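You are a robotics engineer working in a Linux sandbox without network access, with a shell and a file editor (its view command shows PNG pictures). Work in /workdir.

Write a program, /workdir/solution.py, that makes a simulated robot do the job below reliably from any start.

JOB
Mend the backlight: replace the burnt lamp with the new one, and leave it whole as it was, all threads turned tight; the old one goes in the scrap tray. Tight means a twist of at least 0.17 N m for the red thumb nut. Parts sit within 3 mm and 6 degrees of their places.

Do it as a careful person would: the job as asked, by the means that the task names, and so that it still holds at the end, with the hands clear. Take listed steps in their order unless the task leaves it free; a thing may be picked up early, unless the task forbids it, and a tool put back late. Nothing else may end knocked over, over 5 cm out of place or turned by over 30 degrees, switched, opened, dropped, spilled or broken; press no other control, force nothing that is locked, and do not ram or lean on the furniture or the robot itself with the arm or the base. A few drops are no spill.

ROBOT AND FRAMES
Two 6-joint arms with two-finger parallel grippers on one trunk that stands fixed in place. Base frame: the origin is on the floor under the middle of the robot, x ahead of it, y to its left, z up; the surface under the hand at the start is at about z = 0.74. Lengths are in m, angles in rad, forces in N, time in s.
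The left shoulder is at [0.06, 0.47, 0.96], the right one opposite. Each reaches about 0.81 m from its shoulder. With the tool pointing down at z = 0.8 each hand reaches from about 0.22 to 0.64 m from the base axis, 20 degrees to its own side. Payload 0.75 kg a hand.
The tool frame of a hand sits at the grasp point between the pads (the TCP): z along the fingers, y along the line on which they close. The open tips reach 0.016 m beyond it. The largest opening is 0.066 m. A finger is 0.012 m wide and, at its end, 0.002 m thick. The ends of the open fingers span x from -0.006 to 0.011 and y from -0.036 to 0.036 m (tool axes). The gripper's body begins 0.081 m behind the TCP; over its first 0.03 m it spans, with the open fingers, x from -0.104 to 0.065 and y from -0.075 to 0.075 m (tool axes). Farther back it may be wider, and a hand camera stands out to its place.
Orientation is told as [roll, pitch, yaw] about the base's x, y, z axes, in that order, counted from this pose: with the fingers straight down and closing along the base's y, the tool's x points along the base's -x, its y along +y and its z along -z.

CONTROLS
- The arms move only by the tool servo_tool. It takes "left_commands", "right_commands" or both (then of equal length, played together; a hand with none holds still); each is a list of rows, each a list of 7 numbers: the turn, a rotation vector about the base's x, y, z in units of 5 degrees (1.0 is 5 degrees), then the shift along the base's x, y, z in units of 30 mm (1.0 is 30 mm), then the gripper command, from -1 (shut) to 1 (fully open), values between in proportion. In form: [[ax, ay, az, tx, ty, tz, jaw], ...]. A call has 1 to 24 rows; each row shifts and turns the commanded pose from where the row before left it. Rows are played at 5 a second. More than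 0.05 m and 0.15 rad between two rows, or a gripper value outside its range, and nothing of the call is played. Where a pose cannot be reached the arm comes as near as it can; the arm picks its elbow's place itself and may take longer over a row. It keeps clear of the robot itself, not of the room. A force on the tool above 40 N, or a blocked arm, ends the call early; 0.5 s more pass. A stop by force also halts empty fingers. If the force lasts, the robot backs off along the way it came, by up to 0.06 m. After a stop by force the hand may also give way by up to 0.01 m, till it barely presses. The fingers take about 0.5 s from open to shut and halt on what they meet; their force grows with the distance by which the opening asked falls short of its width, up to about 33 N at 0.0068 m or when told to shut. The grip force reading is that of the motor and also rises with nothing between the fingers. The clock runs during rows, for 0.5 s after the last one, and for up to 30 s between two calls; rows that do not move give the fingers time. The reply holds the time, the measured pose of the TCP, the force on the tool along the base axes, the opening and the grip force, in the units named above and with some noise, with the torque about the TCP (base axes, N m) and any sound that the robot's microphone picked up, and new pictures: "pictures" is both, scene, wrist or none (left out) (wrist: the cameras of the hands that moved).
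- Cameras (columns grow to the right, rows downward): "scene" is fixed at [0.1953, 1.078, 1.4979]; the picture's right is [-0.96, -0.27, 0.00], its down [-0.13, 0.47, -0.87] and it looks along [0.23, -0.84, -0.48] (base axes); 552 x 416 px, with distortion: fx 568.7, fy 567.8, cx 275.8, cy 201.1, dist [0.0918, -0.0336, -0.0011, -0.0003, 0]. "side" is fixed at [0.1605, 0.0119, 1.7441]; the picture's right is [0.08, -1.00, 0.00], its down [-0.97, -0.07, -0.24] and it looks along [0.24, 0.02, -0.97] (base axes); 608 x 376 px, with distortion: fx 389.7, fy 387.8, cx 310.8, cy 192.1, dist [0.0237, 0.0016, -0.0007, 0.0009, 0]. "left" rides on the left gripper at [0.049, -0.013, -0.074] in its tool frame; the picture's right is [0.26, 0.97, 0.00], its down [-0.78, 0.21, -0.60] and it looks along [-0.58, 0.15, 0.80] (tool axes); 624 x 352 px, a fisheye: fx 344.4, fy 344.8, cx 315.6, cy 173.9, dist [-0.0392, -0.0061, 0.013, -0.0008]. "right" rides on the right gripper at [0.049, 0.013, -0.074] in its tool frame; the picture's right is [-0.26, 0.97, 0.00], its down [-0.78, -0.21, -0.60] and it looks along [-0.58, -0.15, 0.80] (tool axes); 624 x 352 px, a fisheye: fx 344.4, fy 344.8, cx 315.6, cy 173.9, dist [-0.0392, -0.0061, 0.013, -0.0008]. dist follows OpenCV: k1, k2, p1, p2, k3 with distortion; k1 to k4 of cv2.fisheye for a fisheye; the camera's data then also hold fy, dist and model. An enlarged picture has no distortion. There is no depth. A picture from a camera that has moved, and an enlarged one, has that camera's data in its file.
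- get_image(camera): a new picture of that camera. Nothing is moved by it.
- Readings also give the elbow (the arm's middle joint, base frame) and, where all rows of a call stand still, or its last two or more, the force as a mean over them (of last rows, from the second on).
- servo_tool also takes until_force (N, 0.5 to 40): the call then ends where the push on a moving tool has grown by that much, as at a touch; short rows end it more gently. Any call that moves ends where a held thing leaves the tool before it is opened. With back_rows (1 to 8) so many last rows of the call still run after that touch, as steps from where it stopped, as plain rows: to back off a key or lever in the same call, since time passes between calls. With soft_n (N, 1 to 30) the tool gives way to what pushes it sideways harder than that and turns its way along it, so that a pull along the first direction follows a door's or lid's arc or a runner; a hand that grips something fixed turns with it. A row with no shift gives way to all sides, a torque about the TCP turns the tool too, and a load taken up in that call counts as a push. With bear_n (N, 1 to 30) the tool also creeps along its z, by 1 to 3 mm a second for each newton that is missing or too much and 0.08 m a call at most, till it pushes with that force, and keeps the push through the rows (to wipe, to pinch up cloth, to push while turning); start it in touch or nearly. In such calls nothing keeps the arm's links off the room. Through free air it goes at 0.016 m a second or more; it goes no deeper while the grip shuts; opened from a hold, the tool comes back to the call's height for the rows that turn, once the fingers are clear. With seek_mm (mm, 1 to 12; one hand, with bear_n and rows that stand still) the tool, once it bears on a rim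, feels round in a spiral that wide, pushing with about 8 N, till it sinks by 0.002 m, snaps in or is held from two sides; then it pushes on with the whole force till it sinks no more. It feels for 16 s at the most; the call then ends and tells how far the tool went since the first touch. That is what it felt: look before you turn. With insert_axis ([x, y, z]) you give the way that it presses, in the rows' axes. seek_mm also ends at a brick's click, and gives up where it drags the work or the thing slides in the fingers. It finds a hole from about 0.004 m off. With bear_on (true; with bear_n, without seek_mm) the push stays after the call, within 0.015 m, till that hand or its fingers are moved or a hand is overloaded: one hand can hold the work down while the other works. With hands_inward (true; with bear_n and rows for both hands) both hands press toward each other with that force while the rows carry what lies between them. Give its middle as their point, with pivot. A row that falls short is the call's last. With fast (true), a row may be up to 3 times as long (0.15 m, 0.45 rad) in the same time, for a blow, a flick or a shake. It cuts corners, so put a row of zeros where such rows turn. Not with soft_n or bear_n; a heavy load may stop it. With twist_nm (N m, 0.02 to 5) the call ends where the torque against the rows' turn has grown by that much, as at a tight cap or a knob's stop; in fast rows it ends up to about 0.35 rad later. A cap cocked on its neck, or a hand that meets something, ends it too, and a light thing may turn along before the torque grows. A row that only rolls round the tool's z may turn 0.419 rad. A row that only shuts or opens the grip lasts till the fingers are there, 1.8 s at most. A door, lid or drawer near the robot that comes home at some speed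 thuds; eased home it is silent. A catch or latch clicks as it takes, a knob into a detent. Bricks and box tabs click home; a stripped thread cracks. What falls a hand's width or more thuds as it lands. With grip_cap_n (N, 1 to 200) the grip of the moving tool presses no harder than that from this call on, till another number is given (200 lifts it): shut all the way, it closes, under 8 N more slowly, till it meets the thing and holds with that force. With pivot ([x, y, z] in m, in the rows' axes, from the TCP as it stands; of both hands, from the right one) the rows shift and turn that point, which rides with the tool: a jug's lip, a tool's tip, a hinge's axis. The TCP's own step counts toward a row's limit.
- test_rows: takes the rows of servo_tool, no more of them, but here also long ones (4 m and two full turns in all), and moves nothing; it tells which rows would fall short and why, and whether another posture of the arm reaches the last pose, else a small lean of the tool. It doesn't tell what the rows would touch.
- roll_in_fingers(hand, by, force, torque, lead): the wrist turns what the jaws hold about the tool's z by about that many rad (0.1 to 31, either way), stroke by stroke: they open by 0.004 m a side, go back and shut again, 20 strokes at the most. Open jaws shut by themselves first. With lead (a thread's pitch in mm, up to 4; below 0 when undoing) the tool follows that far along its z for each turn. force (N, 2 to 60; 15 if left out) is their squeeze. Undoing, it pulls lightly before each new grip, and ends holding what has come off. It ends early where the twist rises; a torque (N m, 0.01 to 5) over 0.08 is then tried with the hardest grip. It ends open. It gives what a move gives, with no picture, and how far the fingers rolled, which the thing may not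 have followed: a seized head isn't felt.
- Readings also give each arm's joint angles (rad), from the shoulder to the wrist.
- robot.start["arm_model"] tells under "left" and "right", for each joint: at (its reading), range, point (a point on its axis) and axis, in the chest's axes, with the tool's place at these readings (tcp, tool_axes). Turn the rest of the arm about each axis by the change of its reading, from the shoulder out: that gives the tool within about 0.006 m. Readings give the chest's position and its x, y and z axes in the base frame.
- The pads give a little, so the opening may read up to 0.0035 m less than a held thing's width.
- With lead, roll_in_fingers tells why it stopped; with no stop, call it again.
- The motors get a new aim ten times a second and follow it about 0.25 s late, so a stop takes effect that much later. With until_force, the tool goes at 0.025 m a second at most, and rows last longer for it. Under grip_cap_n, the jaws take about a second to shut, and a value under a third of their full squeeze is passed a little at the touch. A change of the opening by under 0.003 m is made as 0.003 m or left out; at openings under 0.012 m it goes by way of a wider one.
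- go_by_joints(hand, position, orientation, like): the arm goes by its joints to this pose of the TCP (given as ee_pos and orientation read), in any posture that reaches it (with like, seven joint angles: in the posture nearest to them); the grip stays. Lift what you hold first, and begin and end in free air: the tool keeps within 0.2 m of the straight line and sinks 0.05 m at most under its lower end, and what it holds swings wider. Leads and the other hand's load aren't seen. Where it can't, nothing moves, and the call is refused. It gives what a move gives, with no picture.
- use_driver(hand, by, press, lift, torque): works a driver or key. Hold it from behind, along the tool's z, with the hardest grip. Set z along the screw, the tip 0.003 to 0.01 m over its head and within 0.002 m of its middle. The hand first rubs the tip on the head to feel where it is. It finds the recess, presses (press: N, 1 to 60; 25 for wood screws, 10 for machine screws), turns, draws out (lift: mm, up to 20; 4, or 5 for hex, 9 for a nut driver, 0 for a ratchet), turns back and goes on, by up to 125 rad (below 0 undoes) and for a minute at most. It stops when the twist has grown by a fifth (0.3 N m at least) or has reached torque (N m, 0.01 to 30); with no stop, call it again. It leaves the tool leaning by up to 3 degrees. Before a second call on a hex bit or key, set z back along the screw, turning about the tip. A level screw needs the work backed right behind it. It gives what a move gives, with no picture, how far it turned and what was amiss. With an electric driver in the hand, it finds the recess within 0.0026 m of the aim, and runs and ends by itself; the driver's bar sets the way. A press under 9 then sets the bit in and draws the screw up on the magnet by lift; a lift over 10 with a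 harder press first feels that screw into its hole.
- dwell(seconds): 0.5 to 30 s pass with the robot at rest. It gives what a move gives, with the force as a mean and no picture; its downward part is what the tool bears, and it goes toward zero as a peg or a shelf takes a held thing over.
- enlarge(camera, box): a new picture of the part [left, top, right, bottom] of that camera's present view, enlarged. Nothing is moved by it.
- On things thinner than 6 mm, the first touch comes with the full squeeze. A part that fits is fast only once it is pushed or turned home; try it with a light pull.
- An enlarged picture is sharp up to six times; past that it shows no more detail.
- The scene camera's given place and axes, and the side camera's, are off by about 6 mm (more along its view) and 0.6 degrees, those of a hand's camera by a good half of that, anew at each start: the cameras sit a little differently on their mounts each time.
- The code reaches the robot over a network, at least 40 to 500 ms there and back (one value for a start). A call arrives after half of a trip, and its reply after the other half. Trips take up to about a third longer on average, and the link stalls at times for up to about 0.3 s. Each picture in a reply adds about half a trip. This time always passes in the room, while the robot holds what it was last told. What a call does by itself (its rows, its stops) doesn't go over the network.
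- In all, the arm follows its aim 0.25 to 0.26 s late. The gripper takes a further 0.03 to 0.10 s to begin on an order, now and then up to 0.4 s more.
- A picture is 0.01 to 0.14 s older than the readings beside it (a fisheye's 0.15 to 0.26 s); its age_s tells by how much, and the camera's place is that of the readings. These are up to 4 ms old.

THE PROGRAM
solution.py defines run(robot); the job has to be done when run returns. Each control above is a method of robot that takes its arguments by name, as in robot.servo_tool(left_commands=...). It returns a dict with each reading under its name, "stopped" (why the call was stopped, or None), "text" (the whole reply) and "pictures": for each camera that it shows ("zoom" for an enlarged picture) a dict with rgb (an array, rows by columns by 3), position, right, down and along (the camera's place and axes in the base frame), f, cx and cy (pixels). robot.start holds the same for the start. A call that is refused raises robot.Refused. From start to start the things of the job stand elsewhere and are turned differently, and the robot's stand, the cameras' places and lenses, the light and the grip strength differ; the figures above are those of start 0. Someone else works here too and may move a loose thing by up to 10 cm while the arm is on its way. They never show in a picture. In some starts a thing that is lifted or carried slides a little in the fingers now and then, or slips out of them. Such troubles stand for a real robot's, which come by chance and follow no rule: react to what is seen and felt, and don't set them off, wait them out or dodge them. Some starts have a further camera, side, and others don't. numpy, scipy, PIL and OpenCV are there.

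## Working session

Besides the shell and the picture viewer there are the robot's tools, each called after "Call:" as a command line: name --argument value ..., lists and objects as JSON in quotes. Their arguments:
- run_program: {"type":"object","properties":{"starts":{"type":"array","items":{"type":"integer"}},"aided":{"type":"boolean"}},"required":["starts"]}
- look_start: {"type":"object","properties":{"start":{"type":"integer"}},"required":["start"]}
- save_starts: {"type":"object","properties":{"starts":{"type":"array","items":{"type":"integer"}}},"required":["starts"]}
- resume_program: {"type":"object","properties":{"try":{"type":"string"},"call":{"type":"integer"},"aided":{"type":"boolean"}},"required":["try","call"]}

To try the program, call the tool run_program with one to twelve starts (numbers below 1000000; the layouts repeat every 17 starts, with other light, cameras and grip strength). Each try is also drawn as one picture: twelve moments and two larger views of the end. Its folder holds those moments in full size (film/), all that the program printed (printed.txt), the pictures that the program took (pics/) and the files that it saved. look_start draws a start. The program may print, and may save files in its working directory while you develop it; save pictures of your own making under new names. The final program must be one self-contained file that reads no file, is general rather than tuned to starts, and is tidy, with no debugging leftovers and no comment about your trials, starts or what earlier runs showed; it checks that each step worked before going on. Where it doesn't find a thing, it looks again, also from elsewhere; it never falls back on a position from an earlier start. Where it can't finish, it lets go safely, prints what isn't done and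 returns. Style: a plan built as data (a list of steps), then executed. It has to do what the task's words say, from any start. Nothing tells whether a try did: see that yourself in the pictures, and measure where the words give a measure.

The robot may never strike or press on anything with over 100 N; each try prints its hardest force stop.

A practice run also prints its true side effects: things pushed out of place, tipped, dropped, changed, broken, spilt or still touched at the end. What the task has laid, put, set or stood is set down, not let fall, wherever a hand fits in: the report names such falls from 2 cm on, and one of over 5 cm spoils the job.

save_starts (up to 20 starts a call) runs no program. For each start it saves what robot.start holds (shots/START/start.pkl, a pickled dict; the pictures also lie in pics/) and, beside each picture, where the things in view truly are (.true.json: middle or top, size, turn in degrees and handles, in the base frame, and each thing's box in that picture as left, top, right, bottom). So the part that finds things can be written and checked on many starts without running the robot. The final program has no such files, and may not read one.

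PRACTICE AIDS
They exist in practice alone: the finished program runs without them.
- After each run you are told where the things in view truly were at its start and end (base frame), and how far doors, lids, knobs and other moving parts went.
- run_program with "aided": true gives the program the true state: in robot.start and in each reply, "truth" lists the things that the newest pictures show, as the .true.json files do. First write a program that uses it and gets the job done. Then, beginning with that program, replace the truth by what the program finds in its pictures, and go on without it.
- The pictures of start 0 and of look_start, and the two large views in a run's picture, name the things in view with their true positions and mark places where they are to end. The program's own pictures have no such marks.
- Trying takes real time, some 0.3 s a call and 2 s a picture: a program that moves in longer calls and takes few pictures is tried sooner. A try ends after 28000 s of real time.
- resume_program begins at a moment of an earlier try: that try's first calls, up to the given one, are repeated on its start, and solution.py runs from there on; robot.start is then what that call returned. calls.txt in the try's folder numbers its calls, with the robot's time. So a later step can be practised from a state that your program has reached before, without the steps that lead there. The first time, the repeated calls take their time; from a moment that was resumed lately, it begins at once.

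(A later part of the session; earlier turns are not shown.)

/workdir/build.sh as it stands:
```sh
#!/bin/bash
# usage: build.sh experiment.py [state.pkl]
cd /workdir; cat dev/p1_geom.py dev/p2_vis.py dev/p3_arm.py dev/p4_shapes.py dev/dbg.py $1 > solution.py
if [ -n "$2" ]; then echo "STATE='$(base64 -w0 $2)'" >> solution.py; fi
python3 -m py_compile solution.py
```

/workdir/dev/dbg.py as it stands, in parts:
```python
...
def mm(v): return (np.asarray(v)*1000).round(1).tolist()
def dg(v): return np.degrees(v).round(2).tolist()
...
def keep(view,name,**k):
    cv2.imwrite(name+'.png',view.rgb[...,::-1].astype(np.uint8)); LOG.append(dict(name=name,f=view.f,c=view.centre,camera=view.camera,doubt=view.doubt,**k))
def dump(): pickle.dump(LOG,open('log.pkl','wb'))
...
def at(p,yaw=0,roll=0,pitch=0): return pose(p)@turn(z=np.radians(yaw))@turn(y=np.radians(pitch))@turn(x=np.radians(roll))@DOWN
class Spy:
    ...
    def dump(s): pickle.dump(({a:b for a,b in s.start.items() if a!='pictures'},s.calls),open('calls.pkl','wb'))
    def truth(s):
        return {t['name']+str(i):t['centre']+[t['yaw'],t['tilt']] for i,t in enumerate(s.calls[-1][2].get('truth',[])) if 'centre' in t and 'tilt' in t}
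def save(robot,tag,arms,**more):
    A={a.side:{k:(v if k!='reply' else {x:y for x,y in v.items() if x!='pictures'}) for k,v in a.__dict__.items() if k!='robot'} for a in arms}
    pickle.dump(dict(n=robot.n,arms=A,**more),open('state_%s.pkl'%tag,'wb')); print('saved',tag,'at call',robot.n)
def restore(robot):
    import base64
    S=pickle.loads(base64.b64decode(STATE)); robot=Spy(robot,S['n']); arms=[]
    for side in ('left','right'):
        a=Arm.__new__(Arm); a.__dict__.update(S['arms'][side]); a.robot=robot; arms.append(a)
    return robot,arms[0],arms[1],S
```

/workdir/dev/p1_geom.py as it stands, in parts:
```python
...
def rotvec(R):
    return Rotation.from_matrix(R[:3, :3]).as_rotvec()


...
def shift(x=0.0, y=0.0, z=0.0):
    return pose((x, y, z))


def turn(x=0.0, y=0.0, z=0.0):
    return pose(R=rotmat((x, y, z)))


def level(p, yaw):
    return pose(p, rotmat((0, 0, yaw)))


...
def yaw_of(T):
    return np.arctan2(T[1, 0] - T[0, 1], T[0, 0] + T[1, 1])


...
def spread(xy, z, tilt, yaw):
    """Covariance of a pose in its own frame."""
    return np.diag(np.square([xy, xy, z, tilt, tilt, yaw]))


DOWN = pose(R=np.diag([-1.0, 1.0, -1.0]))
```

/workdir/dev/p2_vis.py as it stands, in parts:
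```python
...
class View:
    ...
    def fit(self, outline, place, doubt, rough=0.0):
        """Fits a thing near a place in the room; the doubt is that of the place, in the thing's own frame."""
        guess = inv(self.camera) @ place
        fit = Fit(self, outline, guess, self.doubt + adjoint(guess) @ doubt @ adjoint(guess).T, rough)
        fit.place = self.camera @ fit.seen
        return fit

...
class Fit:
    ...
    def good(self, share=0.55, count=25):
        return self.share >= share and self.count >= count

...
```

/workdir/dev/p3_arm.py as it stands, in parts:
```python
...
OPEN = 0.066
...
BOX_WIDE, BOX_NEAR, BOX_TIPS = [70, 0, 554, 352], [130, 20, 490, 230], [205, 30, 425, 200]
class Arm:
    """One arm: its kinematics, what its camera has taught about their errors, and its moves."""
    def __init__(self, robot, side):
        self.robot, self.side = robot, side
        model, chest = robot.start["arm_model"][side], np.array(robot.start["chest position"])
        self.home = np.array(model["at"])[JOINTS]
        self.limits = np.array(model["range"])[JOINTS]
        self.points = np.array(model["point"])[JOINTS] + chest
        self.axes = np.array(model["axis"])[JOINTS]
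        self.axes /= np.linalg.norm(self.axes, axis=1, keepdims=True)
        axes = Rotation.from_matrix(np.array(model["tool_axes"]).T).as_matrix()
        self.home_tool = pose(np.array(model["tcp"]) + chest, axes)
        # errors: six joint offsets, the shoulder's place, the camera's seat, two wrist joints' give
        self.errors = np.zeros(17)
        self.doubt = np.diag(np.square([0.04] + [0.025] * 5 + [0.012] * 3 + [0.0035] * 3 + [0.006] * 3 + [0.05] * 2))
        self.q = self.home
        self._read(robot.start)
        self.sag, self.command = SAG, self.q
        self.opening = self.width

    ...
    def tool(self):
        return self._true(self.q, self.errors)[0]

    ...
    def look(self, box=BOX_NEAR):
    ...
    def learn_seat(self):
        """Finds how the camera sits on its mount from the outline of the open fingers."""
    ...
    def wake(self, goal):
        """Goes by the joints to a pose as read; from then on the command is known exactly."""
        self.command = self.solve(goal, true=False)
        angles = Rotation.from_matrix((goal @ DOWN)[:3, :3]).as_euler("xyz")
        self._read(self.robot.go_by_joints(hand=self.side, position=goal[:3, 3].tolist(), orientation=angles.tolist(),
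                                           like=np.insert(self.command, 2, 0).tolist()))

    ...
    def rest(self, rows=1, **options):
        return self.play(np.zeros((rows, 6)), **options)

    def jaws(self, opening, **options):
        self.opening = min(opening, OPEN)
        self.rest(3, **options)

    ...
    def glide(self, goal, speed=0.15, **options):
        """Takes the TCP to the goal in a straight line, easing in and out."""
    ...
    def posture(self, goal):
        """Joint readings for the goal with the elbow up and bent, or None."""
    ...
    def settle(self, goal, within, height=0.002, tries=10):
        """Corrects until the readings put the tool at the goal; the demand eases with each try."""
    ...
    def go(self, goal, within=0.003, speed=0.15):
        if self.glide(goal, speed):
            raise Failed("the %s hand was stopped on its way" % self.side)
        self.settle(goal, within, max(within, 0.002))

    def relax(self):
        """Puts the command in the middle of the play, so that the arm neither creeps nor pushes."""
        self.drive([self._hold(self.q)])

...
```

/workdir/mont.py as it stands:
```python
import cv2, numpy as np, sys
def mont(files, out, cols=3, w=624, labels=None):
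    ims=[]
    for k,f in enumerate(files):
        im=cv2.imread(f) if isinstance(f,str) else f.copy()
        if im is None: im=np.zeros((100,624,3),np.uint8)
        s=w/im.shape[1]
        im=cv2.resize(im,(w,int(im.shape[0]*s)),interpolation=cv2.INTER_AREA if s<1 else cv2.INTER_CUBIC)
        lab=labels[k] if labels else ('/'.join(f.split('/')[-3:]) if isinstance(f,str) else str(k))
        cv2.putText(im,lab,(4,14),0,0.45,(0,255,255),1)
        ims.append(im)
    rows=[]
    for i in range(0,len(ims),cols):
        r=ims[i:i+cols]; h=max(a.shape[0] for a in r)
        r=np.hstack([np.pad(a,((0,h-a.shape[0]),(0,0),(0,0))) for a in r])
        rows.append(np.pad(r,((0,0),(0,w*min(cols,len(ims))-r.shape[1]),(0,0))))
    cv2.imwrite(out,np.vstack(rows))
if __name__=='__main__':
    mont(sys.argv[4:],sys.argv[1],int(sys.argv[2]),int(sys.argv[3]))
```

```bash
cd /workdir; cat > dev/e16.py <<'E'
def run(robot):
    robot,L,R,S=restore(robot)
    try: main(robot,L,R,S)
    finally: dump(); robot.dump()
def main(robot,L,R,S):
    B=S['B']
    def st(tag): print('  ',tag,robot.n,'tool',mm(L.tool[:3,3]),dg(rotvec(L.tool@DOWN)),'w',L.width,'F',L.force,L.reply['stopped'])
    def tr(*names): print('   truth',[(k[:8],x) for k,x in robot.truth().items() if any(n in k for n in names)])
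    def sight(B,d=0.002):
        v=L.look(); f=v.fit(whole_outline,B,spread(d,0,0,10*d)); return v,(level(f.place[:3,3],yaw_of(f.place)) if f.good() else B),f
    v,B,f=sight(B); keep(v,'over',B=B); print(mm(B[:3,3]),dg(yaw_of(B)))
    G=lambda z: B@shift(z=z)@DOWN
    L.go(G(0.085),0.001); v,B,f=sight(B); keep(v,'over2',B=B); print(mm(B[:3,3]),dg(yaw_of(B)))
    L.glide(G(0.037),0.05); L.settle(G(0.037),0.0006); L.relax(); st('down'); keep(L.look(BOX_WIDE),'around',B=B); L.jaws(0); st('shut'); keep(L.look(BOX_WIDE),'shut',B=B)
    T=L.tool
    for z in (0.01,0.025,0.04,0.055,0.07):
        L.glide(shift(z=z)@T,0.025); st('up'); L.look(BOX_WIDE); tr('base','white','blue','opal','wooden','burnt')
    keep(L.look(BOX_WIDE),'held'); save(robot,'stack_up',[L,R],B=B,T=T)
    r=robot.enlarge(camera='scene',box=[190,100,330,260]); cv2.imwrite('scene_up.png',r['pictures']['zoom']['rgb'][...,::-1])
    p=np.array([0.545,0.375,0.748+0.008+0.021])
    L.glide(at([0.53,0.30,L.tool[2,3]],-90),0.08); L.go(at(p+[0,0,0.02],-90),0.003,0.06); keep(L.look(BOX_WIDE),'overrails'); L.glide(at(p,-90),0.02,free=False); st('set'); L.jaws(OPEN); L.glide(at(p+[0,0,0.09],-90),0.05)
    keep(L.look(BOX_WIDE),'onrails');  tr('base','white','blue','opal','wooden','burnt')
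    L.go(G(0.10)); save(robot,'stack_off',[L,R],B=B,p=p)
    keep(L.look(),'bare',B=B); tr('base','burnt'); print([t for t in robot.calls[-1][2]['truth'] if 'burnt' in t['name']])
    L.go(B@shift(z=0.07)@turn(z=np.pi/2)@DOWN); keep(L.look(),'bare2',B=B)
E
./build.sh dev/e16.py runs/024_start2/state_nuts_off.pkl; python3 mont.py view/m.png 2 600 runs/024_start2/around.png runs/024_start2/rails.png
```

```text
(no output)
```

View /workdir/view/m.png

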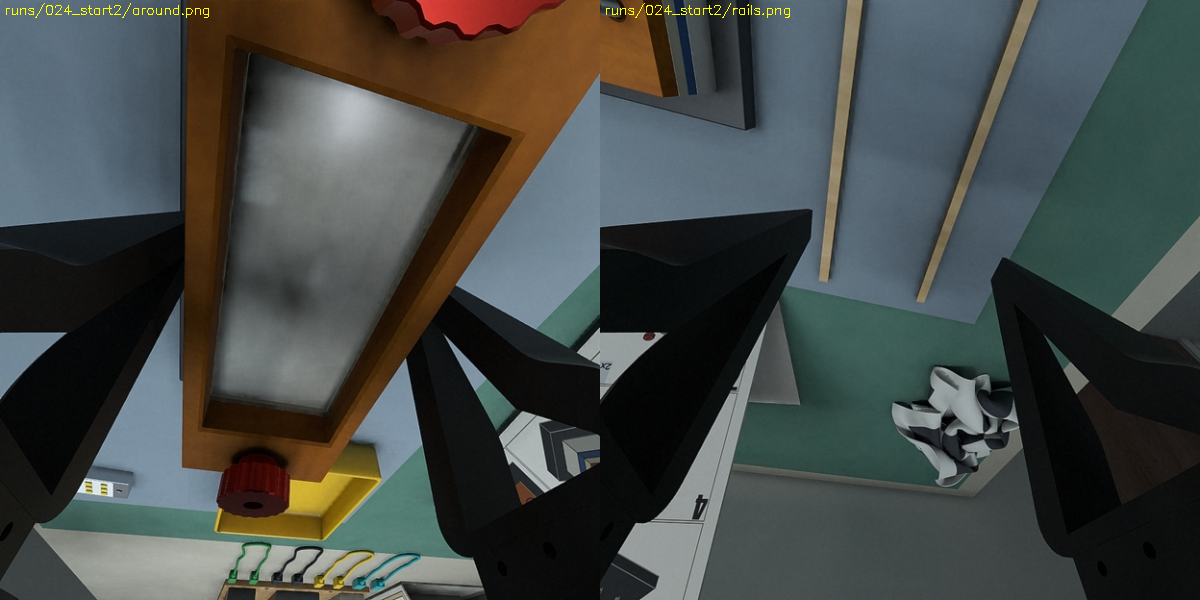

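Call:
resume_program --try "runs/024_start2" --call 189 --aided true

```text
start 2: the program ran to its end; ended at 322 s after 34 calls; force stops 0; side effects: none; picture: runs/025_start2/film.png
truly, at the start (base frame, m): new lamp middle [0.342, -0.13, 0.753], turned -7.0 degrees; white reflector middle [0.475, 0.14, 0.774], turned -90.0 degrees; blue diffuser frame middle [0.475, 0.14, 0.788], turned -90.0 degrees; opal pane middle [0.475, 0.14, 0.796], turned -90.0 degrees; wooden field frame middle [0.475, 0.14, 0.806], turned -90.0 degrees; red thumb nut middle [0.475, 0.208, 0.819], turned -90.0 degrees; red thumb nut middle [0.475, 0.072, 0.819], turned -90.0 degrees; scrap tray top [0.52, -0.095, 0.752], turned 90.0 degrees; backlight base middle [0.475, 0.14, 0.786], turned -90.0 degrees; repair kit board middle [0.45, 0.14, 0.748], turned -90.0 degrees; scrap tray middle [0.52, -0.095, 0.76], turned -90.0 degrees; backlight leaflet middle [0.748, 0.089, 0.873], turned -81.0 degrees
truly, at the end (base frame, m): new lamp middle [0.342, -0.13, 0.753], turned -7.0 degrees; white reflector middle [0.548, 0.376, 0.766], turned -90.0 degrees; blue diffuser frame middle [0.548, 0.376, 0.78], turned -90.0 degrees; opal pane middle [0.548, 0.376, 0.788], turned -90.0 degrees; wooden field frame middle [0.548, 0.376, 0.798], turned -90.0 degrees; red thumb nut middle [0.358, 0.241, 0.755], turned -51.0 degrees; red thumb nut middle [0.356, 0.106, 0.755], turned -49.0 degrees; burnt lamp middle [0.438, 0.173, 0.769], turned -89.0 degrees; scrap tray top [0.52, -0.095, 0.752], turned 90.0 degrees; backlight base middle [0.438, 0.173, 0.786], turned -89.0 degrees; repair kit board middle [0.45, 0.14, 0.748], turned -90.0 degrees; scrap tray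 middle [0.52, -0.095, 0.76], turned -90.0 degrees; backlight leaflet middle [0.748, 0.089, 0.873], turned -81.0 degrees
.15, -89.14] w 0.066 F [ 1.8 -1.7 -1.5] None
   shut 199 tool [439.1, 171.7, 784.8] [-0.19, -0.15, -89.09] w 0.055 F [ 3.  -2.  -0.7] None
   up 201 tool [438.7, 172.3, 789.0] [-0.38, 0.69, -89.19] w 0.055 F [ 1.3 -1.1 -7.8] None
   truth [('white re', [0.438, 0.174, 0.779, -89.0, 1]), ('blue dif', [0.438, 0.174, 0.793, -89.0, 1]), ('opal pan', [0.438, 0.174, 0.801, -89.0, 1]), ('wooden f', [0.438, 0.174, 0.811, -89.0, 1]), ('backligh', [0.438, 0.173, 0.786, -89.0, 0])]
   up 203 tool [438.6, 172.3, 805.6] [-0.1, 0.33, -89.08] w 0.055 F [ 7.5 -7.  -7.3] None
   truth [('white re', [0.438, 0.174, 0.795, -89.0, 0]), ('blue dif', [0.438, 0.174, 0.809, -89.0, 0]), ('opal pan', [0.438, 0.174, 0.817, -89.0, 0]), ('wooden f', [0.438, 0.174, 0.827, -89.0, 0]), ('backligh', [0.438, 0.173, 0.786, -89.0, 0])]
   up 205 tool [438.3, 172.2, 820.7] [-0.16, 0.61, -89.46] w 0.055 F [ 1.5 -2.1 -7.9] None
   truth [('white re', [0.438, 0.174, 0.81, -89.0, 1]), ('blue dif', [0.438, 0.174, 0.824, -89.0, 1]), ('opal pan', [0.438, 0.174, 0.832, -89.0, 1]), ('wooden f', [0.438, 0.174, 0.842, -89.0, 1]), ('backligh', [0.438, 0.173, 0.786, -89.0, 0])]
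   up 207 tool [438.4, 171.9, 837.0] [-0.21, 0.41, -89.13] w 0.055 F [ 3.5 -1.9 -6.7] None
   truth [('white re', [0.438, 0.174, 0.826, -89.0, 0]), ('blue dif', [0.438, 0.173, 0.84, -89.0, 0]), ('opal pan', [0.438, 0.173, 0.848, -89.0, 0]), ('wooden f', [0.438, 0.173, 0.858, -89.0, 0]), ('backligh', [0.438, 0.173, 0.786, -89.0, 0])]
   up 209 tool [439.4, 172.6, 851.8] [-0.32, 0.54, -88.93] w 0.055 F [ 1.5 -0.3 -7. ] None
   truth [('white re', [0.439, 0.174, 0.841, -89.0, 1]), ('blue dif', [0.439, 0.174, 0.855, -89.0, 1]), ('opal pan', [0.439, 0.174, 0.863, -89.0, 1]), ('wooden f', [0.439, 0.174, 0.873, -89.0, 1]), ('backligh', [0.438, 0.173, 0.786, -89.0, 0])]
saved stack_up at call 211
   set 216 tool [546.3, 376.1, 777.8] [0.09, 0.12, -89.71] w 0.055 F [-0.6  0.   1.8] None
   truth [('white re', [0.548, 0.376, 0.766, -90.0, 0]), ('blue dif', [0.548, 0.376, 0.78, -90.0, 0]), ('opal pan', [0.548, 0.376, 0.788, -90.0, 0]), ('wooden f', [0.548, 0.376, 0.798, -90.0, 0]), ('burnt la', [0.438, 0.173, 0.769, -89.0, 0]), ('backligh', [0.438, 0.173, 0.786, -89.0, 0])]
saved stack_off at call 220
   truth [('burnt la', [0.438, 0.173, 0.769, -89.0, 0]), ('backligh', [0.438, 0.173, 0.786, -89.0, 0])]
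[{'name': 'burnt lamp', 'centre': [0.438, 0.173, 0.769], 'size': [0.086, 0.034, 0.01], 'yaw': -89.0, 'tilt': 0, 'foot_top_z': [0.764, 0.774]}]
```

```bash
cd /workdir; R=runs/025_start2; python3 mont.py view/m.png 3 480 $R/over.png $R/held.png $R/scene_up.png $R/onrails.png $R/bare.png $R/bare2.png
```

```text
(no output)
```

View /workdir/view/m.png

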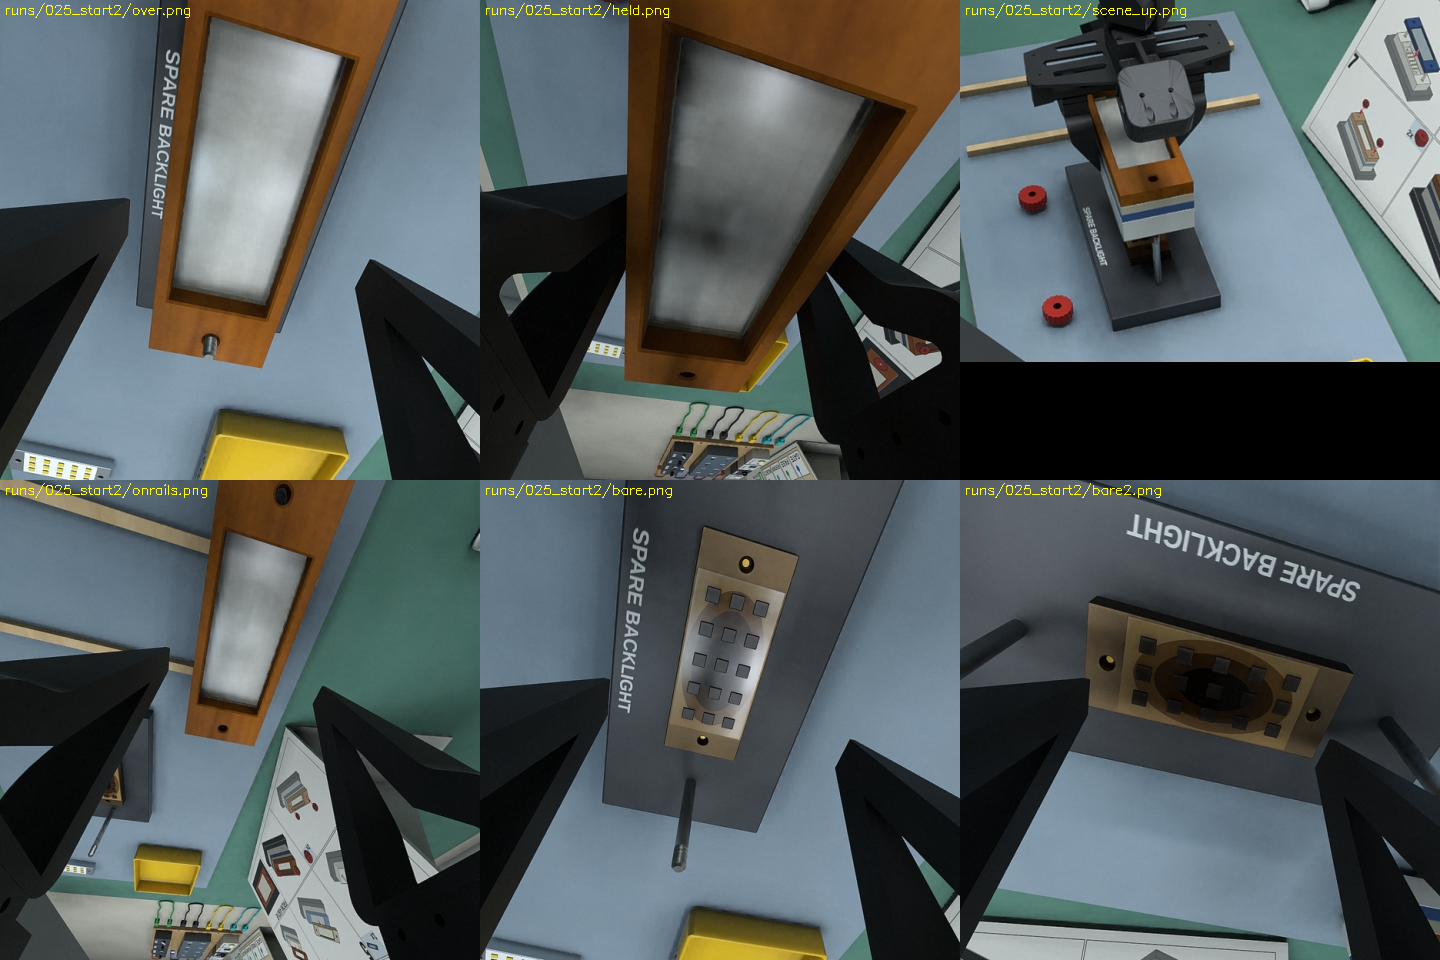

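```bash
cd /workdir; cat > dev/e17.py <<'E'
def run(robot):
    robot,L,R,S=restore(robot)
    try: main(robot,L,R,S)
    finally: dump(); robot.dump()
def main(robot,L,R,S):
    B=S['B']
    def st(tag): print('  ',tag,robot.n,'tool',mm(L.tool[:3,3]),dg(rotvec(L.tool@DOWN)),'w',L.width,'F',L.force,L.reply['stopped'])
    def tr(*names): print('   truth',[(k[:8],x) for k,x in robot.truth().items() if any(n in k for n in names)])
    G=lambda z,x=0,yaw=0: B@shift(x=x,z=z)@turn(z=np.radians(yaw))@DOWN
    L.jaws(0.048); L.go(G(0.07)); keep(L.look(BOX_WIDE),'l1',B=B); L.go(G(0.05),0.001); keep(L.look(BOX_WIDE),'l2',B=B)
    L.glide(G(0.035),0.05); L.settle(G(0.035),0.0008); L.relax(); st('down'); keep(L.look(BOX_WIDE),'l3',B=B); L.jaws(0); st('shut'); keep(L.look(BOX_WIDE),'l4',B=B)
    T=L.tool
    for z in (0.008,0.016,0.03):
        L.glide(shift(z=z)@T,0.025); st('up'); keep(L.look(BOX_WIDE),'up%d'%(z*1000),B=B); tr('base','burnt')
    save(robot,'lamp_up',[L,R],B=B,T=T)
    L.glide(shift(z=0.03)@T@shift(y=0.03)@shift(z=0.01),0.05); keep(L.look(BOX_WIDE),'aside',B=B)
    L.glide(shift(z=0.075)@T); L.go(at([0.34,0.02,0.86],-90)); L.go(at([0.34,0.02,0.775],-90)); L.glide(at([0.34,0.02,0.765],-90),0.02,free=False); st('set'); L.jaws(OPEN); L.glide(at([0.34,0.02,0.83],-90)); keep(L.look(),'burnt_on_board'); tr('burnt'); L.glide(at([0.34,0.02,0.87],-90))
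    L.go(G(0.12)); save(robot,'bare',[L,R],B=B)
    for i,(z,x,yaw) in enumerate(((0.11,0,0),(0.07,0,0),(0.045,0,0),(0.09,0,90),(0.09,0.03,45))):
        L.go(G(z,x,yaw)); keep(L.look(BOX_WIDE),'b%d'%i,B=B)
        if i==2:
            keep(L.look([270,5,370,70]),'pin',B=B); keep(L.look([290,110,390,190]),'pin2',B=B); L.glide(G(0.09))
E
./build.sh dev/e17.py runs/025_start2/state_stack_off.pkl
```

```text
(no output)
```

Call:
resume_program --try "runs/025_start2" --call 220 --aided true

```text
start 2: the program ran to its end; ended at 357 s after 43 calls; force stops 0; side effects: none; picture: runs/026_start2/film.png
truly, at the start (base frame, m): new lamp middle [0.342, -0.13, 0.753], turned -7.0 degrees; white reflector middle [0.475, 0.14, 0.774], turned -90.0 degrees; blue diffuser frame middle [0.475, 0.14, 0.788], turned -90.0 degrees; opal pane middle [0.475, 0.14, 0.796], turned -90.0 degrees; wooden field frame middle [0.475, 0.14, 0.806], turned -90.0 degrees; red thumb nut middle [0.475, 0.208, 0.819], turned -90.0 degrees; red thumb nut middle [0.475, 0.072, 0.819], turned -90.0 degrees; scrap tray top [0.52, -0.095, 0.752], turned 90.0 degrees; backlight base middle [0.475, 0.14, 0.786], turned -90.0 degrees; repair kit board middle [0.45, 0.14, 0.748], turned -90.0 degrees; scrap tray middle [0.52, -0.095, 0.76], turned -90.0 degrees; backlight leaflet middle [0.748, 0.089, 0.873], turned -81.0 degrees
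truly, at the end (base frame, m): new lamp middle [0.342, -0.13, 0.753], turned -7.0 degrees; white reflector middle [0.548, 0.376, 0.766], turned -90.0 degrees; blue diffuser frame middle [0.548, 0.376, 0.78], turned -90.0 degrees; opal pane middle [0.548, 0.376, 0.788], turned -90.0 degrees; wooden field frame middle [0.548, 0.376, 0.798], turned -90.0 degrees; red thumb nut middle [0.358, 0.241, 0.755], turned -51.0 degrees; red thumb nut middle [0.356, 0.106, 0.755], turned -49.0 degrees; burnt lamp middle [0.34, 0.022, 0.753], turned -90.0 degrees; scrap tray top [0.52, -0.095, 0.752], turned 90.0 degrees; backlight base middle [0.438, 0.173, 0.786], turned -89.0 degrees; repair kit board middle [0.45, 0.14, 0.748], turned -90.0 degrees; scrap tray middle [0.52, -0.095, 0.76], turned -90.0 degrees; backlight leaflet middle [0.748, 0.089, 0.873], turned -81.0 degrees
   down 228 tool [438.2, 172.3, 781.5] [0.05, 0.41, -89.14] w 0.048 F [-2.4  2.  -2.2] None
   shut 230 tool [438.2, 172.3, 781.9] [-0.04, 0.5, -89.2] w 0.0331 F [-2.6  1.7  0.9] None
   up 232 tool [438.9, 171.9, 789.0] [0.01, 0.41, -89.23] w 0.0331 F [ 1.7 -2.3 -6.3] None
   truth [('burnt la', [0.438, 0.173, 0.776, -89.0, 0]), ('backligh', [0.438, 0.173, 0.786, -89.0, 0])]
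   up 234 tool [438.6, 171.8, 797.2] [0.02, 0.36, -89.26] w 0.0331 F [ 2.4 -1.3 -5.3] None
   truth [('burnt la', [0.438, 0.173, 0.784, -89.0, 0]), ('backligh', [0.438, 0.173, 0.786, -89.0, 0])]
   up 236 tool [437.9, 172.5, 811.8] [-0.01, 0.54, -89.29] w 0.0331 F [ 0.8 -0.6 -5.8] None
   truth [('burnt la', [0.438, 0.174, 0.799, -89.0, 0]), ('backligh', [0.438, 0.173, 0.786, -89.0, 0])]
saved lamp_up at call 237
   set 244 tool [341.7, 19.8, 767.2] [-0.0, -0.14, -90.05] w 0.0331 F [-0.9 -0.2  2.2] None
   truth [('burnt la', [0.34, 0.022, 0.753, -90.0, 0])]
saved bare at call 249
```

```bash
cd /workdir; R=runs/026_start2; python3 mont.py view/m.png 3 480 $R/l4.png $R/up16.png $R/aside.png $R/b1.png $R/b2.png $R/b3.png $R/burnt_on_board.png $R/pin.png $R/pin2.png
```

```text
(no output)
```

View /workdir/view/m.png

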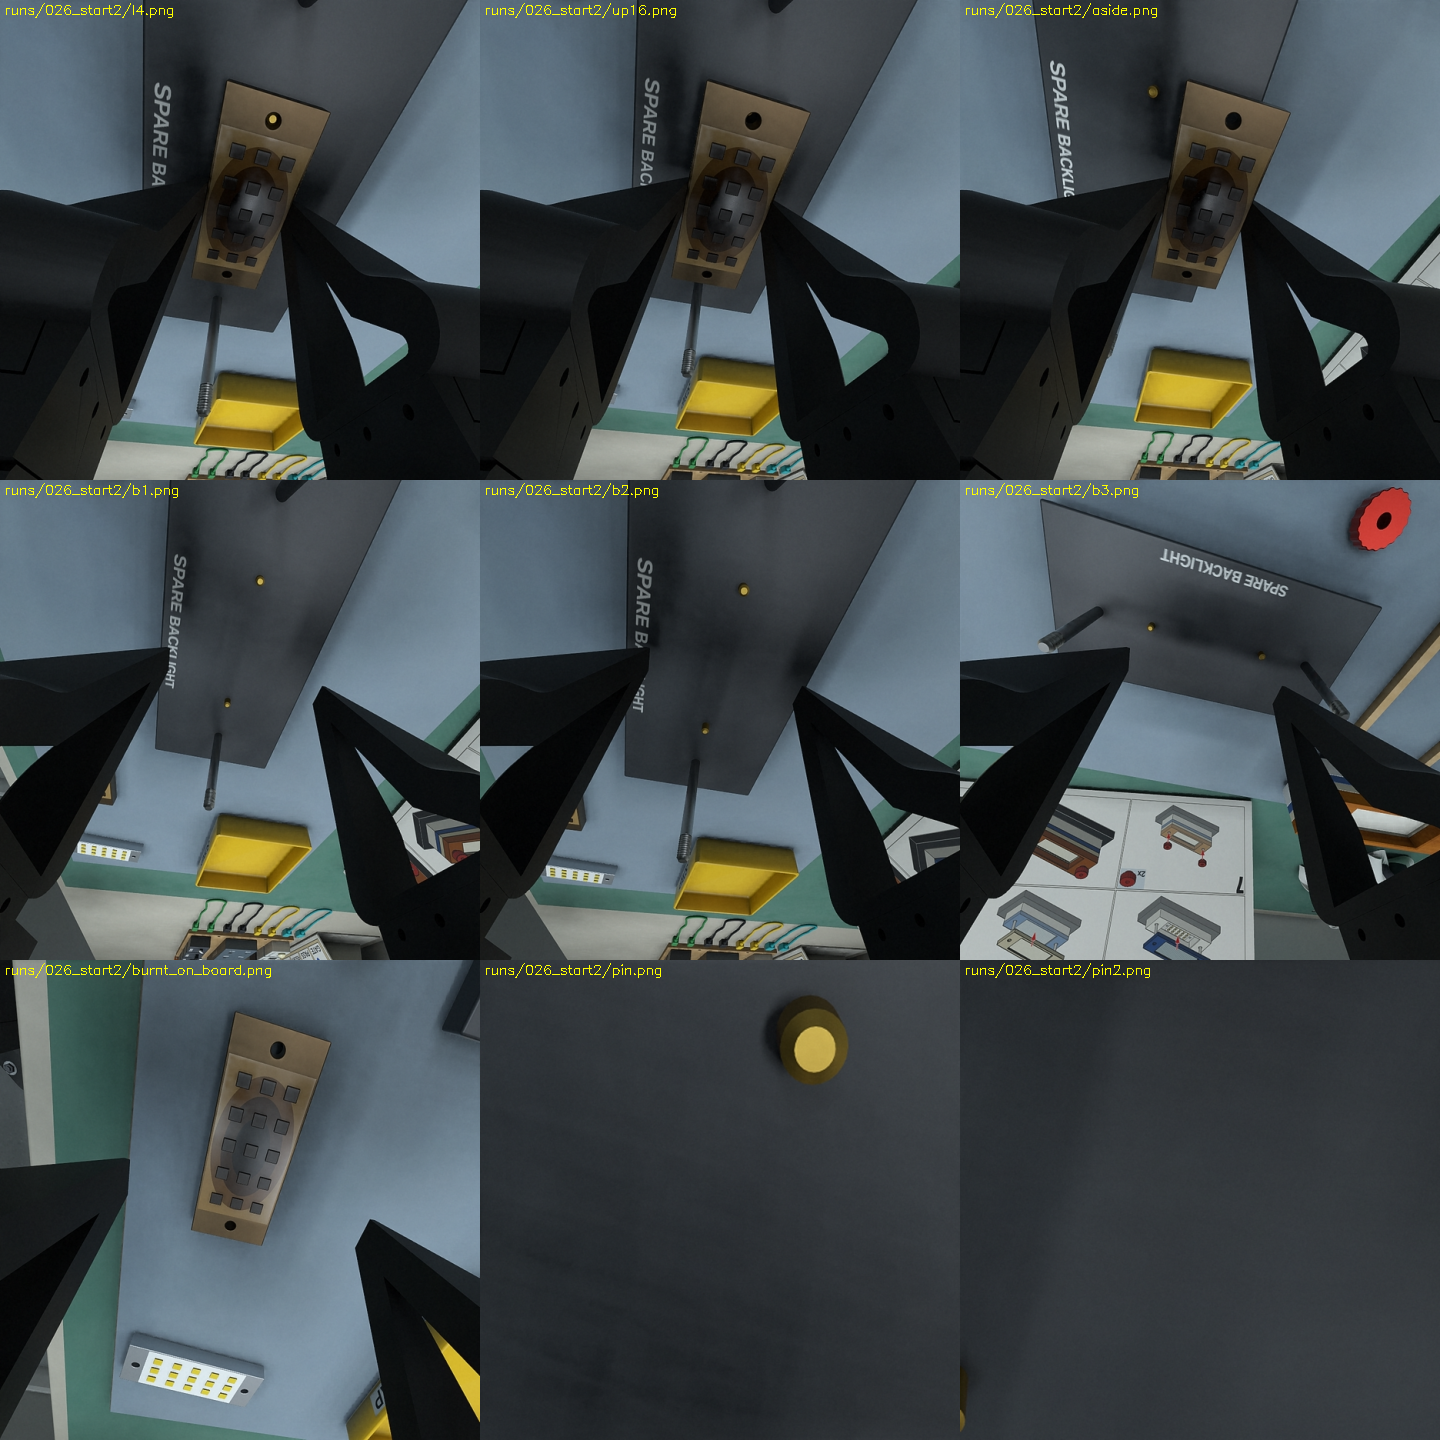

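```bash
cd /workdir; cat > dev/e18.py <<'E'
def run(robot):
    robot=Spy(robot)
    try: main(robot)
    finally: dump(); robot.dump()
def main(robot):
    L=Arm(robot,'left'); R=Arm(robot,'right')
    T={t['name']:t for t in robot.start['truth'] if 'centre' in t}
    L.wake(at([0.27,0.20,1.15],0,0,-8)); R.wake(at([0.27,-0.20,1.15],0,0,-8))
    for A in (L,R):
        A.rest(); A.learn_seat(); v=A.look(BOX_WIDE); keep(v,'wide_'+A.side,free=v.free,truth=robot.calls[-1][2].get('truth'))
    t=T['new lamp']; c=np.array(t['centre']); A=R if c[1]<0.01 else L
    for i,z in enumerate((0.14,0.075)):
        G=min((at(c+[0,0,z],t['yaw']+k) for k in (0,180)),key=lambda G:9 if A.posture(G) is None else abs(A.posture(G)[5]))
        A.go(G); v=A.look(); keep(v,'lamp%d'%i,free=v.free,lamp=t)
E
./build.sh dev/e18.py
```

```text
(no output)
```

Call:
run_program --starts '[0,4,9,12,14,16,20,27]' --aided true

```text
start 0: the program ran to its end; ended at 12 s after 12 calls; force stops 0; side effects: none; picture: runs/027_start0/film.png
truly, at the start (base frame, m): new lamp middle [0.317, -0.018, 0.753], turned 122.0 degrees; white reflector middle [0.475, 0.14, 0.774], turned -90.0 degrees; blue diffuser frame middle [0.475, 0.14, 0.788], turned -90.0 degrees; opal pane middle [0.475, 0.14, 0.796], turned -90.0 degrees; wooden field frame middle [0.475, 0.14, 0.806], turned -90.0 degrees; red thumb nut middle [0.475, 0.208, 0.819], turned -90.0 degrees; red thumb nut middle [0.475, 0.072, 0.819], turned -90.0 degrees; scrap tray top [0.52, -0.095, 0.752], turned 90.0 degrees; scrap tray middle [0.52, -0.095, 0.76], turned -90.0 degrees; backlight base middle [0.475, 0.14, 0.786], turned -90.0 degrees; repair kit board middle [0.45, 0.14, 0.748], turned -90.0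 degrees
truly, at the end (base frame, m): new lamp middle [0.317, -0.018, 0.753], turned 122.0 degrees; white reflector middle [0.475, 0.14, 0.774], turned -90.0 degrees; blue diffuser frame middle [0.475, 0.14, 0.788], turned -90.0 degrees; opal pane middle [0.475, 0.14, 0.796], turned -90.0 degrees; wooden field frame middle [0.475, 0.14, 0.806], turned -90.0 degrees; red thumb nut middle [0.475, 0.208, 0.819], turned -90.0 degrees; red thumb nut middle [0.475, 0.072, 0.819], turned -90.0 degrees; scrap tray top [0.52, -0.095, 0.752], turned 90.0 degrees; repair kit board middle [0.45, 0.14, 0.748], turned -90.0 degrees; scrap tray middle [0.52, -0.095, 0.76], turned -90.0 degrees; backlight base middle [0.475, 0.14, 0.786], turned -90.0 degrees

start 4: the program ran to its end; ended at 12 s after 12 calls; force stops 0; side effects: none; picture: runs/027_start4/film.png
truly, at the start (base frame, m): new lamp middle [0.524, 0.116, 0.753], turned 85.0 degrees; white reflector middle [0.425, 0.14, 0.774], turned -90.0 degrees; blue diffuser frame middle [0.425, 0.14, 0.788], turned -90.0 degrees; opal pane middle [0.425, 0.14, 0.796], turned -90.0 degrees; wooden field frame middle [0.425, 0.14, 0.806], turned -90.0 degrees; red thumb nut middle [0.425, 0.208, 0.819], turned -90.0 degrees; red thumb nut middle [0.425, 0.072, 0.819], turned -90.0 degrees; scrap tray top [0.47, -0.095, 0.752], turned 90.0 degrees; scrap tray middle [0.47, -0.095, 0.76], turned -90.0 degrees; backlight base middle [0.425, 0.14, 0.786], turned -90.0 degrees; repair kit board middle [0.4, 0.14, 0.748], turned -90.0 degrees; backlight leaflet middle [0.675, 0.18, 0.873], turned -90.0 degrees
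truly, at the end (base frame, m): new lamp middle [0.524, 0.116, 0.753], turned 85.0 degrees; white reflector middle [0.425, 0.14, 0.774], turned -90.0 degrees; blue diffuser frame middle [0.425, 0.14, 0.788], turned -90.0 degrees; opal pane middle [0.425, 0.14, 0.796], turned -90.0 degrees; wooden field frame middle [0.425, 0.14, 0.806], turned -90.0 degrees; red thumb nut middle [0.425, 0.208, 0.819], turned -90.0 degrees; red thumb nut middle [0.425, 0.072, 0.819], turned -90.0 degrees; scrap tray top [0.47, -0.095, 0.752], turned 90.0 degrees; backlight base middle [0.425, 0.14, 0.786], turned -90.0 degrees; repair kit board middle [0.4, 0.14, 0.748], turned -90.0 degrees; backlight leaflet middle [0.675, 0.18, 0.873], turned -90.0 degrees; scrap tray middle [0.47, -0.095, 0.76], turned -90.0 degrees

start 9: the program ran to its end; ended at 14 s after 12 calls; force stops 0; side effects: none; picture: runs/027_start9/film.png
truly, at the start (base frame, m): new lamp middle [0.346, 0.06, 0.753], turned -17.0 degrees; white reflector middle [0.475, 0.09, 0.774], turned -90.0 degrees; blue diffuser frame middle [0.475, 0.09, 0.788], turned -90.0 degrees; opal pane middle [0.475, 0.09, 0.796], turned -90.0 degrees; wooden field frame middle [0.475, 0.09, 0.806], turned -90.0 degrees; red thumb nut middle [0.475, 0.158, 0.819], turned -90.0 degrees; red thumb nut middle [0.475, 0.022, 0.819], turned -90.0 degrees; scrap tray top [0.377, -0.158, 0.752], turned -70.0 degrees; backlight base middle [0.475, 0.09, 0.786], turned -90.0 degrees; scrap tray middle [0.377, -0.158, 0.76], turned 110.0 degrees; repair kit board middle [0.45, 0.09, 0.748], turned -90.0 degrees; backlight leaflet middle [0.739, 0.056, 0.873], turned -92.0 degrees
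truly, at the end (base frame, m): new lamp middle [0.346, 0.06, 0.753], turned -17.0 degrees; white reflector middle [0.475, 0.09, 0.774], turned -90.0 degrees; blue diffuser frame middle [0.475, 0.09, 0.788], turned -90.0 degrees; opal pane middle [0.475, 0.09, 0.796], turned -90.0 degrees; wooden field frame middle [0.475, 0.09, 0.806], turned -90.0 degrees; red thumb nut middle [0.475, 0.158, 0.819], turned -90.0 degrees; red thumb nut middle [0.475, 0.022, 0.819], turned -90.0 degrees; scrap tray top [0.377, -0.158, 0.752], turned -70.0 degrees; repair kit board middle [0.45, 0.09, 0.748], turned -90.0 degrees; backlight base middle [0.475, 0.09, 0.786], turned -90.0 degrees; scrap tray middle [0.377, -0.158, 0.76], turned 110.0 degrees; backlight leaflet middle [0.739, 0.056, 0.873], turned -92.0 degrees

start 12: the program ran to its end; ended at 11 s after 12 calls; force stops 0; side effects: none; picture: runs/027_start12/film.png
truly, at the start (base frame, m): new lamp middle [0.32, -0.151, 0.753], turned 142.0 degrees; white reflector middle [0.475, 0.04, 0.774], turned -90.0 degrees; blue diffuser frame middle [0.475, 0.04, 0.788], turned -90.0 degrees; opal pane middle [0.475, 0.04, 0.796], turned -90.0 degrees; wooden field frame middle [0.475, 0.04, 0.806], turned -90.0 degrees; red thumb nut middle [0.475, 0.108, 0.819], turned -90.0 degrees; red thumb nut middle [0.475, -0.028, 0.819], turned -90.0 degrees; scrap tray top [0.496, -0.172, 0.752], turned -130.0 degrees; repair kit board middle [0.45, 0.04, 0.748], turned -90.0 degrees; backlight base middle [0.475, 0.04, 0.786], turned -90.0 degrees; scrap tray middle [0.496, -0.172, 0.76], turned 50.0 degrees; backlight leaflet middle [0.736, 0.066, 0.873], turned -91.0 degrees
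truly, at the end (base frame, m): new lamp middle [0.32, -0.151, 0.753], turned 142.0 degrees; white reflector middle [0.475, 0.04, 0.774], turned -90.0 degrees; blue diffuser frame middle [0.475, 0.04, 0.788], turned -90.0 degrees; opal pane middle [0.475, 0.04, 0.796], turned -90.0 degrees; wooden field frame middle [0.475, 0.04, 0.806], turned -90.0 degrees; red thumb nut middle [0.475, 0.108, 0.819], turned -90.0 degrees; red thumb nut middle [0.475, -0.028, 0.819], turned -90.0 degrees; scrap tray top [0.496, -0.172, 0.752], turned -130.0 degrees; scrap tray middle [0.496, -0.172, 0.76], turned 50.0 degrees; repair kit board middle [0.45, 0.04, 0.748], turned -90.0 degrees; backlight base middle [0.475, 0.04, 0.786], turned -90.0 degrees

start 14: the program ran to its end; ended at 13 s after 12 calls; force stops 0; side effects: none; picture: runs/027_start14/film.png
truly, at the start (base frame, m): new lamp middle [0.327, -0.275, 0.753], turned -17.0 degrees; white reflector middle [0.475, 0.04, 0.774], turned -90.0 degrees; blue diffuser frame middle [0.475, 0.04, 0.788], turned -90.0 degrees; opal pane middle [0.475, 0.04, 0.796], turned -90.0 degrees; wooden field frame middle [0.475, 0.04, 0.806], turned -90.0 degrees; red thumb nut middle [0.475, 0.108, 0.819], turned -90.0 degrees; red thumb nut middle [0.475, -0.028, 0.819], turned -90.0 degrees; scrap tray top [0.495, -0.178, 0.752], turned 150.0 degrees; repair kit board middle [0.45, 0.04, 0.748], turned -90.0 degrees; backlight base middle [0.475, 0.04, 0.786], turned -90.0 degrees; scrap tray middle [0.495, -0.178, 0.76], turned -30.0 degrees; backlight leaflet middle [0.725, 0.013, 0.873], turned -89.0 degrees
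truly, at the end (base frame, m): new lamp middle [0.327, -0.275, 0.753], turned -17.0 degrees; white reflector middle [0.475, 0.04, 0.774], turned -90.0 degrees; blue diffuser frame middle [0.475, 0.04, 0.788], turned -90.0 degrees; opal pane middle [0.475, 0.04, 0.796], turned -90.0 degrees; wooden field frame middle [0.475, 0.04, 0.806], turned -90.0 degrees; red thumb nut middle [0.475, 0.108, 0.819], turned -90.0 degrees; red thumb nut middle [0.475, -0.028, 0.819], turned -90.0 degrees; scrap tray top [0.495, -0.178, 0.752], turned 150.0 degrees; scrap tray middle [0.495, -0.178, 0.76], turned -30.0 degrees; repair kit board middle [0.45, 0.04, 0.748], turned -90.0 degrees; backlight base middle [0.475, 0.04, 0.786], turned -90.0 degrees

start 16: the program crashed; ended at 3 s after 3 calls; force stops 0; side effects: none; picture: runs/027_start16/film.png
truly, at the start (base frame, m): new lamp middle [0.318, -0.047, 0.753], turned 64.0 degrees; white reflector middle [0.475, 0.04, 0.774], turned -90.0 degrees; blue diffuser frame middle [0.475, 0.04, 0.788], turned -90.0 degrees; opal pane middle [0.475, 0.04, 0.796], turned -90.0 degrees; wooden field frame middle [0.475, 0.04, 0.806], turned -90.0 degrees; red thumb nut middle [0.475, 0.108, 0.819], turned -90.0 degrees; red thumb nut middle [0.475, -0.028, 0.819], turned -90.0 degrees; scrap tray top [0.454, -0.184, 0.752], turned -128.0 degrees; scrap tray middle [0.454, -0.184, 0.76], turned 52.0 degrees; backlight base middle [0.475, 0.04, 0.786], turned -90.0 degrees; repair kit board middle [0.45, 0.04, 0.748], turned -90.0 degrees
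truly, at the end (base frame, m): new lamp middle [0.318, -0.047, 0.753], turned 64.0 degrees; white reflector middle [0.475, 0.04, 0.774], turned -90.0 degrees; blue diffuser frame middle [0.475, 0.04, 0.788], turned -90.0 degrees; opal pane middle [0.475, 0.04, 0.796], turned -90.0 degrees; wooden field frame middle [0.475, 0.04, 0.806], turned -90.0 degrees; red thumb nut middle [0.475, 0.108, 0.819], turned -90.0 degrees; red thumb nut middle [0.475, -0.028, 0.819], turned -90.0 degrees; scrap tray top [0.454, -0.184, 0.752], turned -128.0 degrees; scrap tray middle [0.454, -0.184, 0.76], turned 52.0 degrees
Traceback (most recent call last):
  File "solution.py", line 631, in run
    try: main(robot)
         ~~~~^^^^^^^
  File "solution.py", line 638, in main
    A.rest(); A.learn_seat(); v=A.look(BOX_WIDE); keep(v,'wide_'+A.side,free=v.free,truth=robot.calls[-1][2].get('truth'))
    ~~~~~~^^
  File "solution.py", line 462, in rest
    return self.play(np.zeros((rows, 6)), **options)
           ~~~~~~~~~^^^^^^^^^^^^^^^^^^^^^^^^^^^^^^^^
  File "solution.py", line 455, in play
    self._read(self.robot.servo_tool(**{self.side + "_commands": rows[first:first + 24]}, **options))
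               ~~~~~~~~~~~~~~~~~~~~~^^^^^^^^^^^^^^^^^^^^^^^^^^^^^^^^^^^^^^^^^^^^^^^^^^^^^^^^^^^^^^^^
  File "solution.py", line 615, in f
    r=getattr(s.r,n)(**k); s.n+=1; s.calls.append((n,k,{a:b for a,b in r.items() if a!='pictures'})); return r
Refused: 1.003030303030303 is not a number from -1 to 1

start 20: the program crashed; ended at 3 s after 3 calls; force stops 0; side effects: none; picture: runs/027_start20/film.png
truly, at the start (base frame, m): new lamp middle [0.298, 0.023, 0.753], turned -99.0 degrees; white reflector middle [0.425, 0.14, 0.774], turned -90.0 degrees; blue diffuser frame middle [0.425, 0.14, 0.788], turned -90.0 degrees; opal pane middle [0.425, 0.14, 0.796], turned -90.0 degrees; wooden field frame middle [0.425, 0.14, 0.806], turned -90.0 degrees; red thumb nut middle [0.425, 0.208, 0.819], turned -90.0 degrees; red thumb nut middle [0.425, 0.072, 0.819], turned -90.0 degrees; scrap tray top [0.47, -0.095, 0.752], turned 90.0 degrees; scrap tray middle [0.47, -0.095, 0.76], turned -90.0 degrees; backlight base middle [0.425, 0.14, 0.786], turned -90.0 degrees; repair kit board middle [0.4, 0.14, 0.748], turned -90.0 degrees; backlight leaflet middle [0.686, 0.075, 0.873], turned -91.0 degrees
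truly, at the end (base frame, m): new lamp middle [0.298, 0.023, 0.753], turned -99.0 degrees; white reflector middle [0.425, 0.14, 0.774], turned -90.0 degrees; blue diffuser frame middle [0.425, 0.14, 0.788], turned -90.0 degrees; opal pane middle [0.425, 0.14, 0.796], turned -90.0 degrees; wooden field frame middle [0.425, 0.14, 0.806], turned -90.0 degrees; red thumb nut middle [0.425, 0.208, 0.819], turned -90.0 degrees; red thumb nut middle [0.425, 0.072, 0.819], turned -90.0 degrees; scrap tray top [0.47, -0.095, 0.752], turned 90.0 degrees; backlight base middle [0.425, 0.14, 0.786], turned -90.0 degrees; repair kit board middle [0.4, 0.14, 0.748], turned -90.0 degrees; scrap tray middle [0.47, -0.095, 0.76], turned -90.0 degrees
Traceback (most recent call last):
  File "solution.py", line 631, in run
    try: main(robot)
         ~~~~^^^^^^^
  File "solution.py", line 638, in main
    A.rest(); A.learn_seat(); v=A.look(BOX_WIDE); keep(v,'wide_'+A.side,free=v.free,truth=robot.calls[-1][2].get('truth'))
    ~~~~~~^^
  File "solution.py", line 462, in rest
    return self.play(np.zeros((rows, 6)), **options)
           ~~~~~~~~~^^^^^^^^^^^^^^^^^^^^^^^^^^^^^^^^
  File "solution.py", line 455, in play
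    self._read(self.robot.servo_tool(**{self.side + "_commands": rows[first:first + 24]}, **options))
               ~~~~~~~~~~~~~~~~~~~~~^^^^^^^^^^^^^^^^^^^^^^^^^^^^^^^^^^^^^^^^^^^^^^^^^^^^^^^^^^^^^^^^
  File "solution.py", line 615, in f
    r=getattr(s.r,n)(**k); s.n+=1; s.calls.append((n,k,{a:b for a,b in r.items() if a!='pictures'})); return r
Refused: 1.003030303030303 is not a number from -1 to 1

start 27: the program ran to its end; ended at 10 s after 12 calls; force stops 0; side effects: none; picture: runs/027_start27/film.png
truly, at the start (base frame, m): new lamp middle [0.283, -0.192, 0.753], turned -66.0 degrees; white reflector middle [0.425, 0.04, 0.774], turned -90.0 degrees; blue diffuser frame middle [0.425, 0.04, 0.788], turned -90.0 degrees; opal pane middle [0.425, 0.04, 0.796], turned -90.0 degrees; wooden field frame middle [0.425, 0.04, 0.806], turned -90.0 degrees; red thumb nut middle [0.425, 0.108, 0.819], turned -90.0 degrees; red thumb nut middle [0.425, -0.028, 0.819], turned -90.0 degrees; scrap tray top [0.47, -0.195, 0.752], turned 90.0 degrees; backlight base middle [0.425, 0.04, 0.786], turned -90.0 degrees; repair kit board middle [0.4, 0.04, 0.748], turned -90.0 degrees; backlight leaflet middle [0.701, 0.056, 0.873], turned -97.0 degrees; scrap tray middle [0.47, -0.195, 0.76], turned -90.0 degrees
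truly, at the end (base frame, m): new lamp middle [0.283, -0.192, 0.753], turned -66.0 degrees; white reflector middle [0.425, 0.04, 0.774], turned -90.0 degrees; blue diffuser frame middle [0.425, 0.04, 0.788], turned -90.0 degrees; opal pane middle [0.425, 0.04, 0.796], turned -90.0 degrees; wooden field frame middle [0.425, 0.04, 0.806], turned -90.0 degrees; red thumb nut middle [0.425, 0.108, 0.819], turned -90.0 degrees; red thumb nut middle [0.425, -0.028, 0.819], turned -90.0 degrees; scrap tray top [0.47, -0.195, 0.752], turned 90.0 degrees; scrap tray middle [0.47, -0.195, 0.76], turned -90.0 degrees; repair kit board middle [0.4, 0.04, 0.748], turned -90.0 degrees; backlight base middle [0.425, 0.04, 0.786], turned -90.0 degrees
```

```bash
cd /workdir; sed -i 's/        self.opening = self.width$/        self.opening = OPEN/' dev/p3_arm.py; python3 mont.py view/m.png 4 370 runs/027_start{0,4}/wide_{right,left}.png runs/027_start{9,14}/wide_{right,left}.png runs/027_start{0,4,9,14}/lamp1.png
```

```text
(no output)
```

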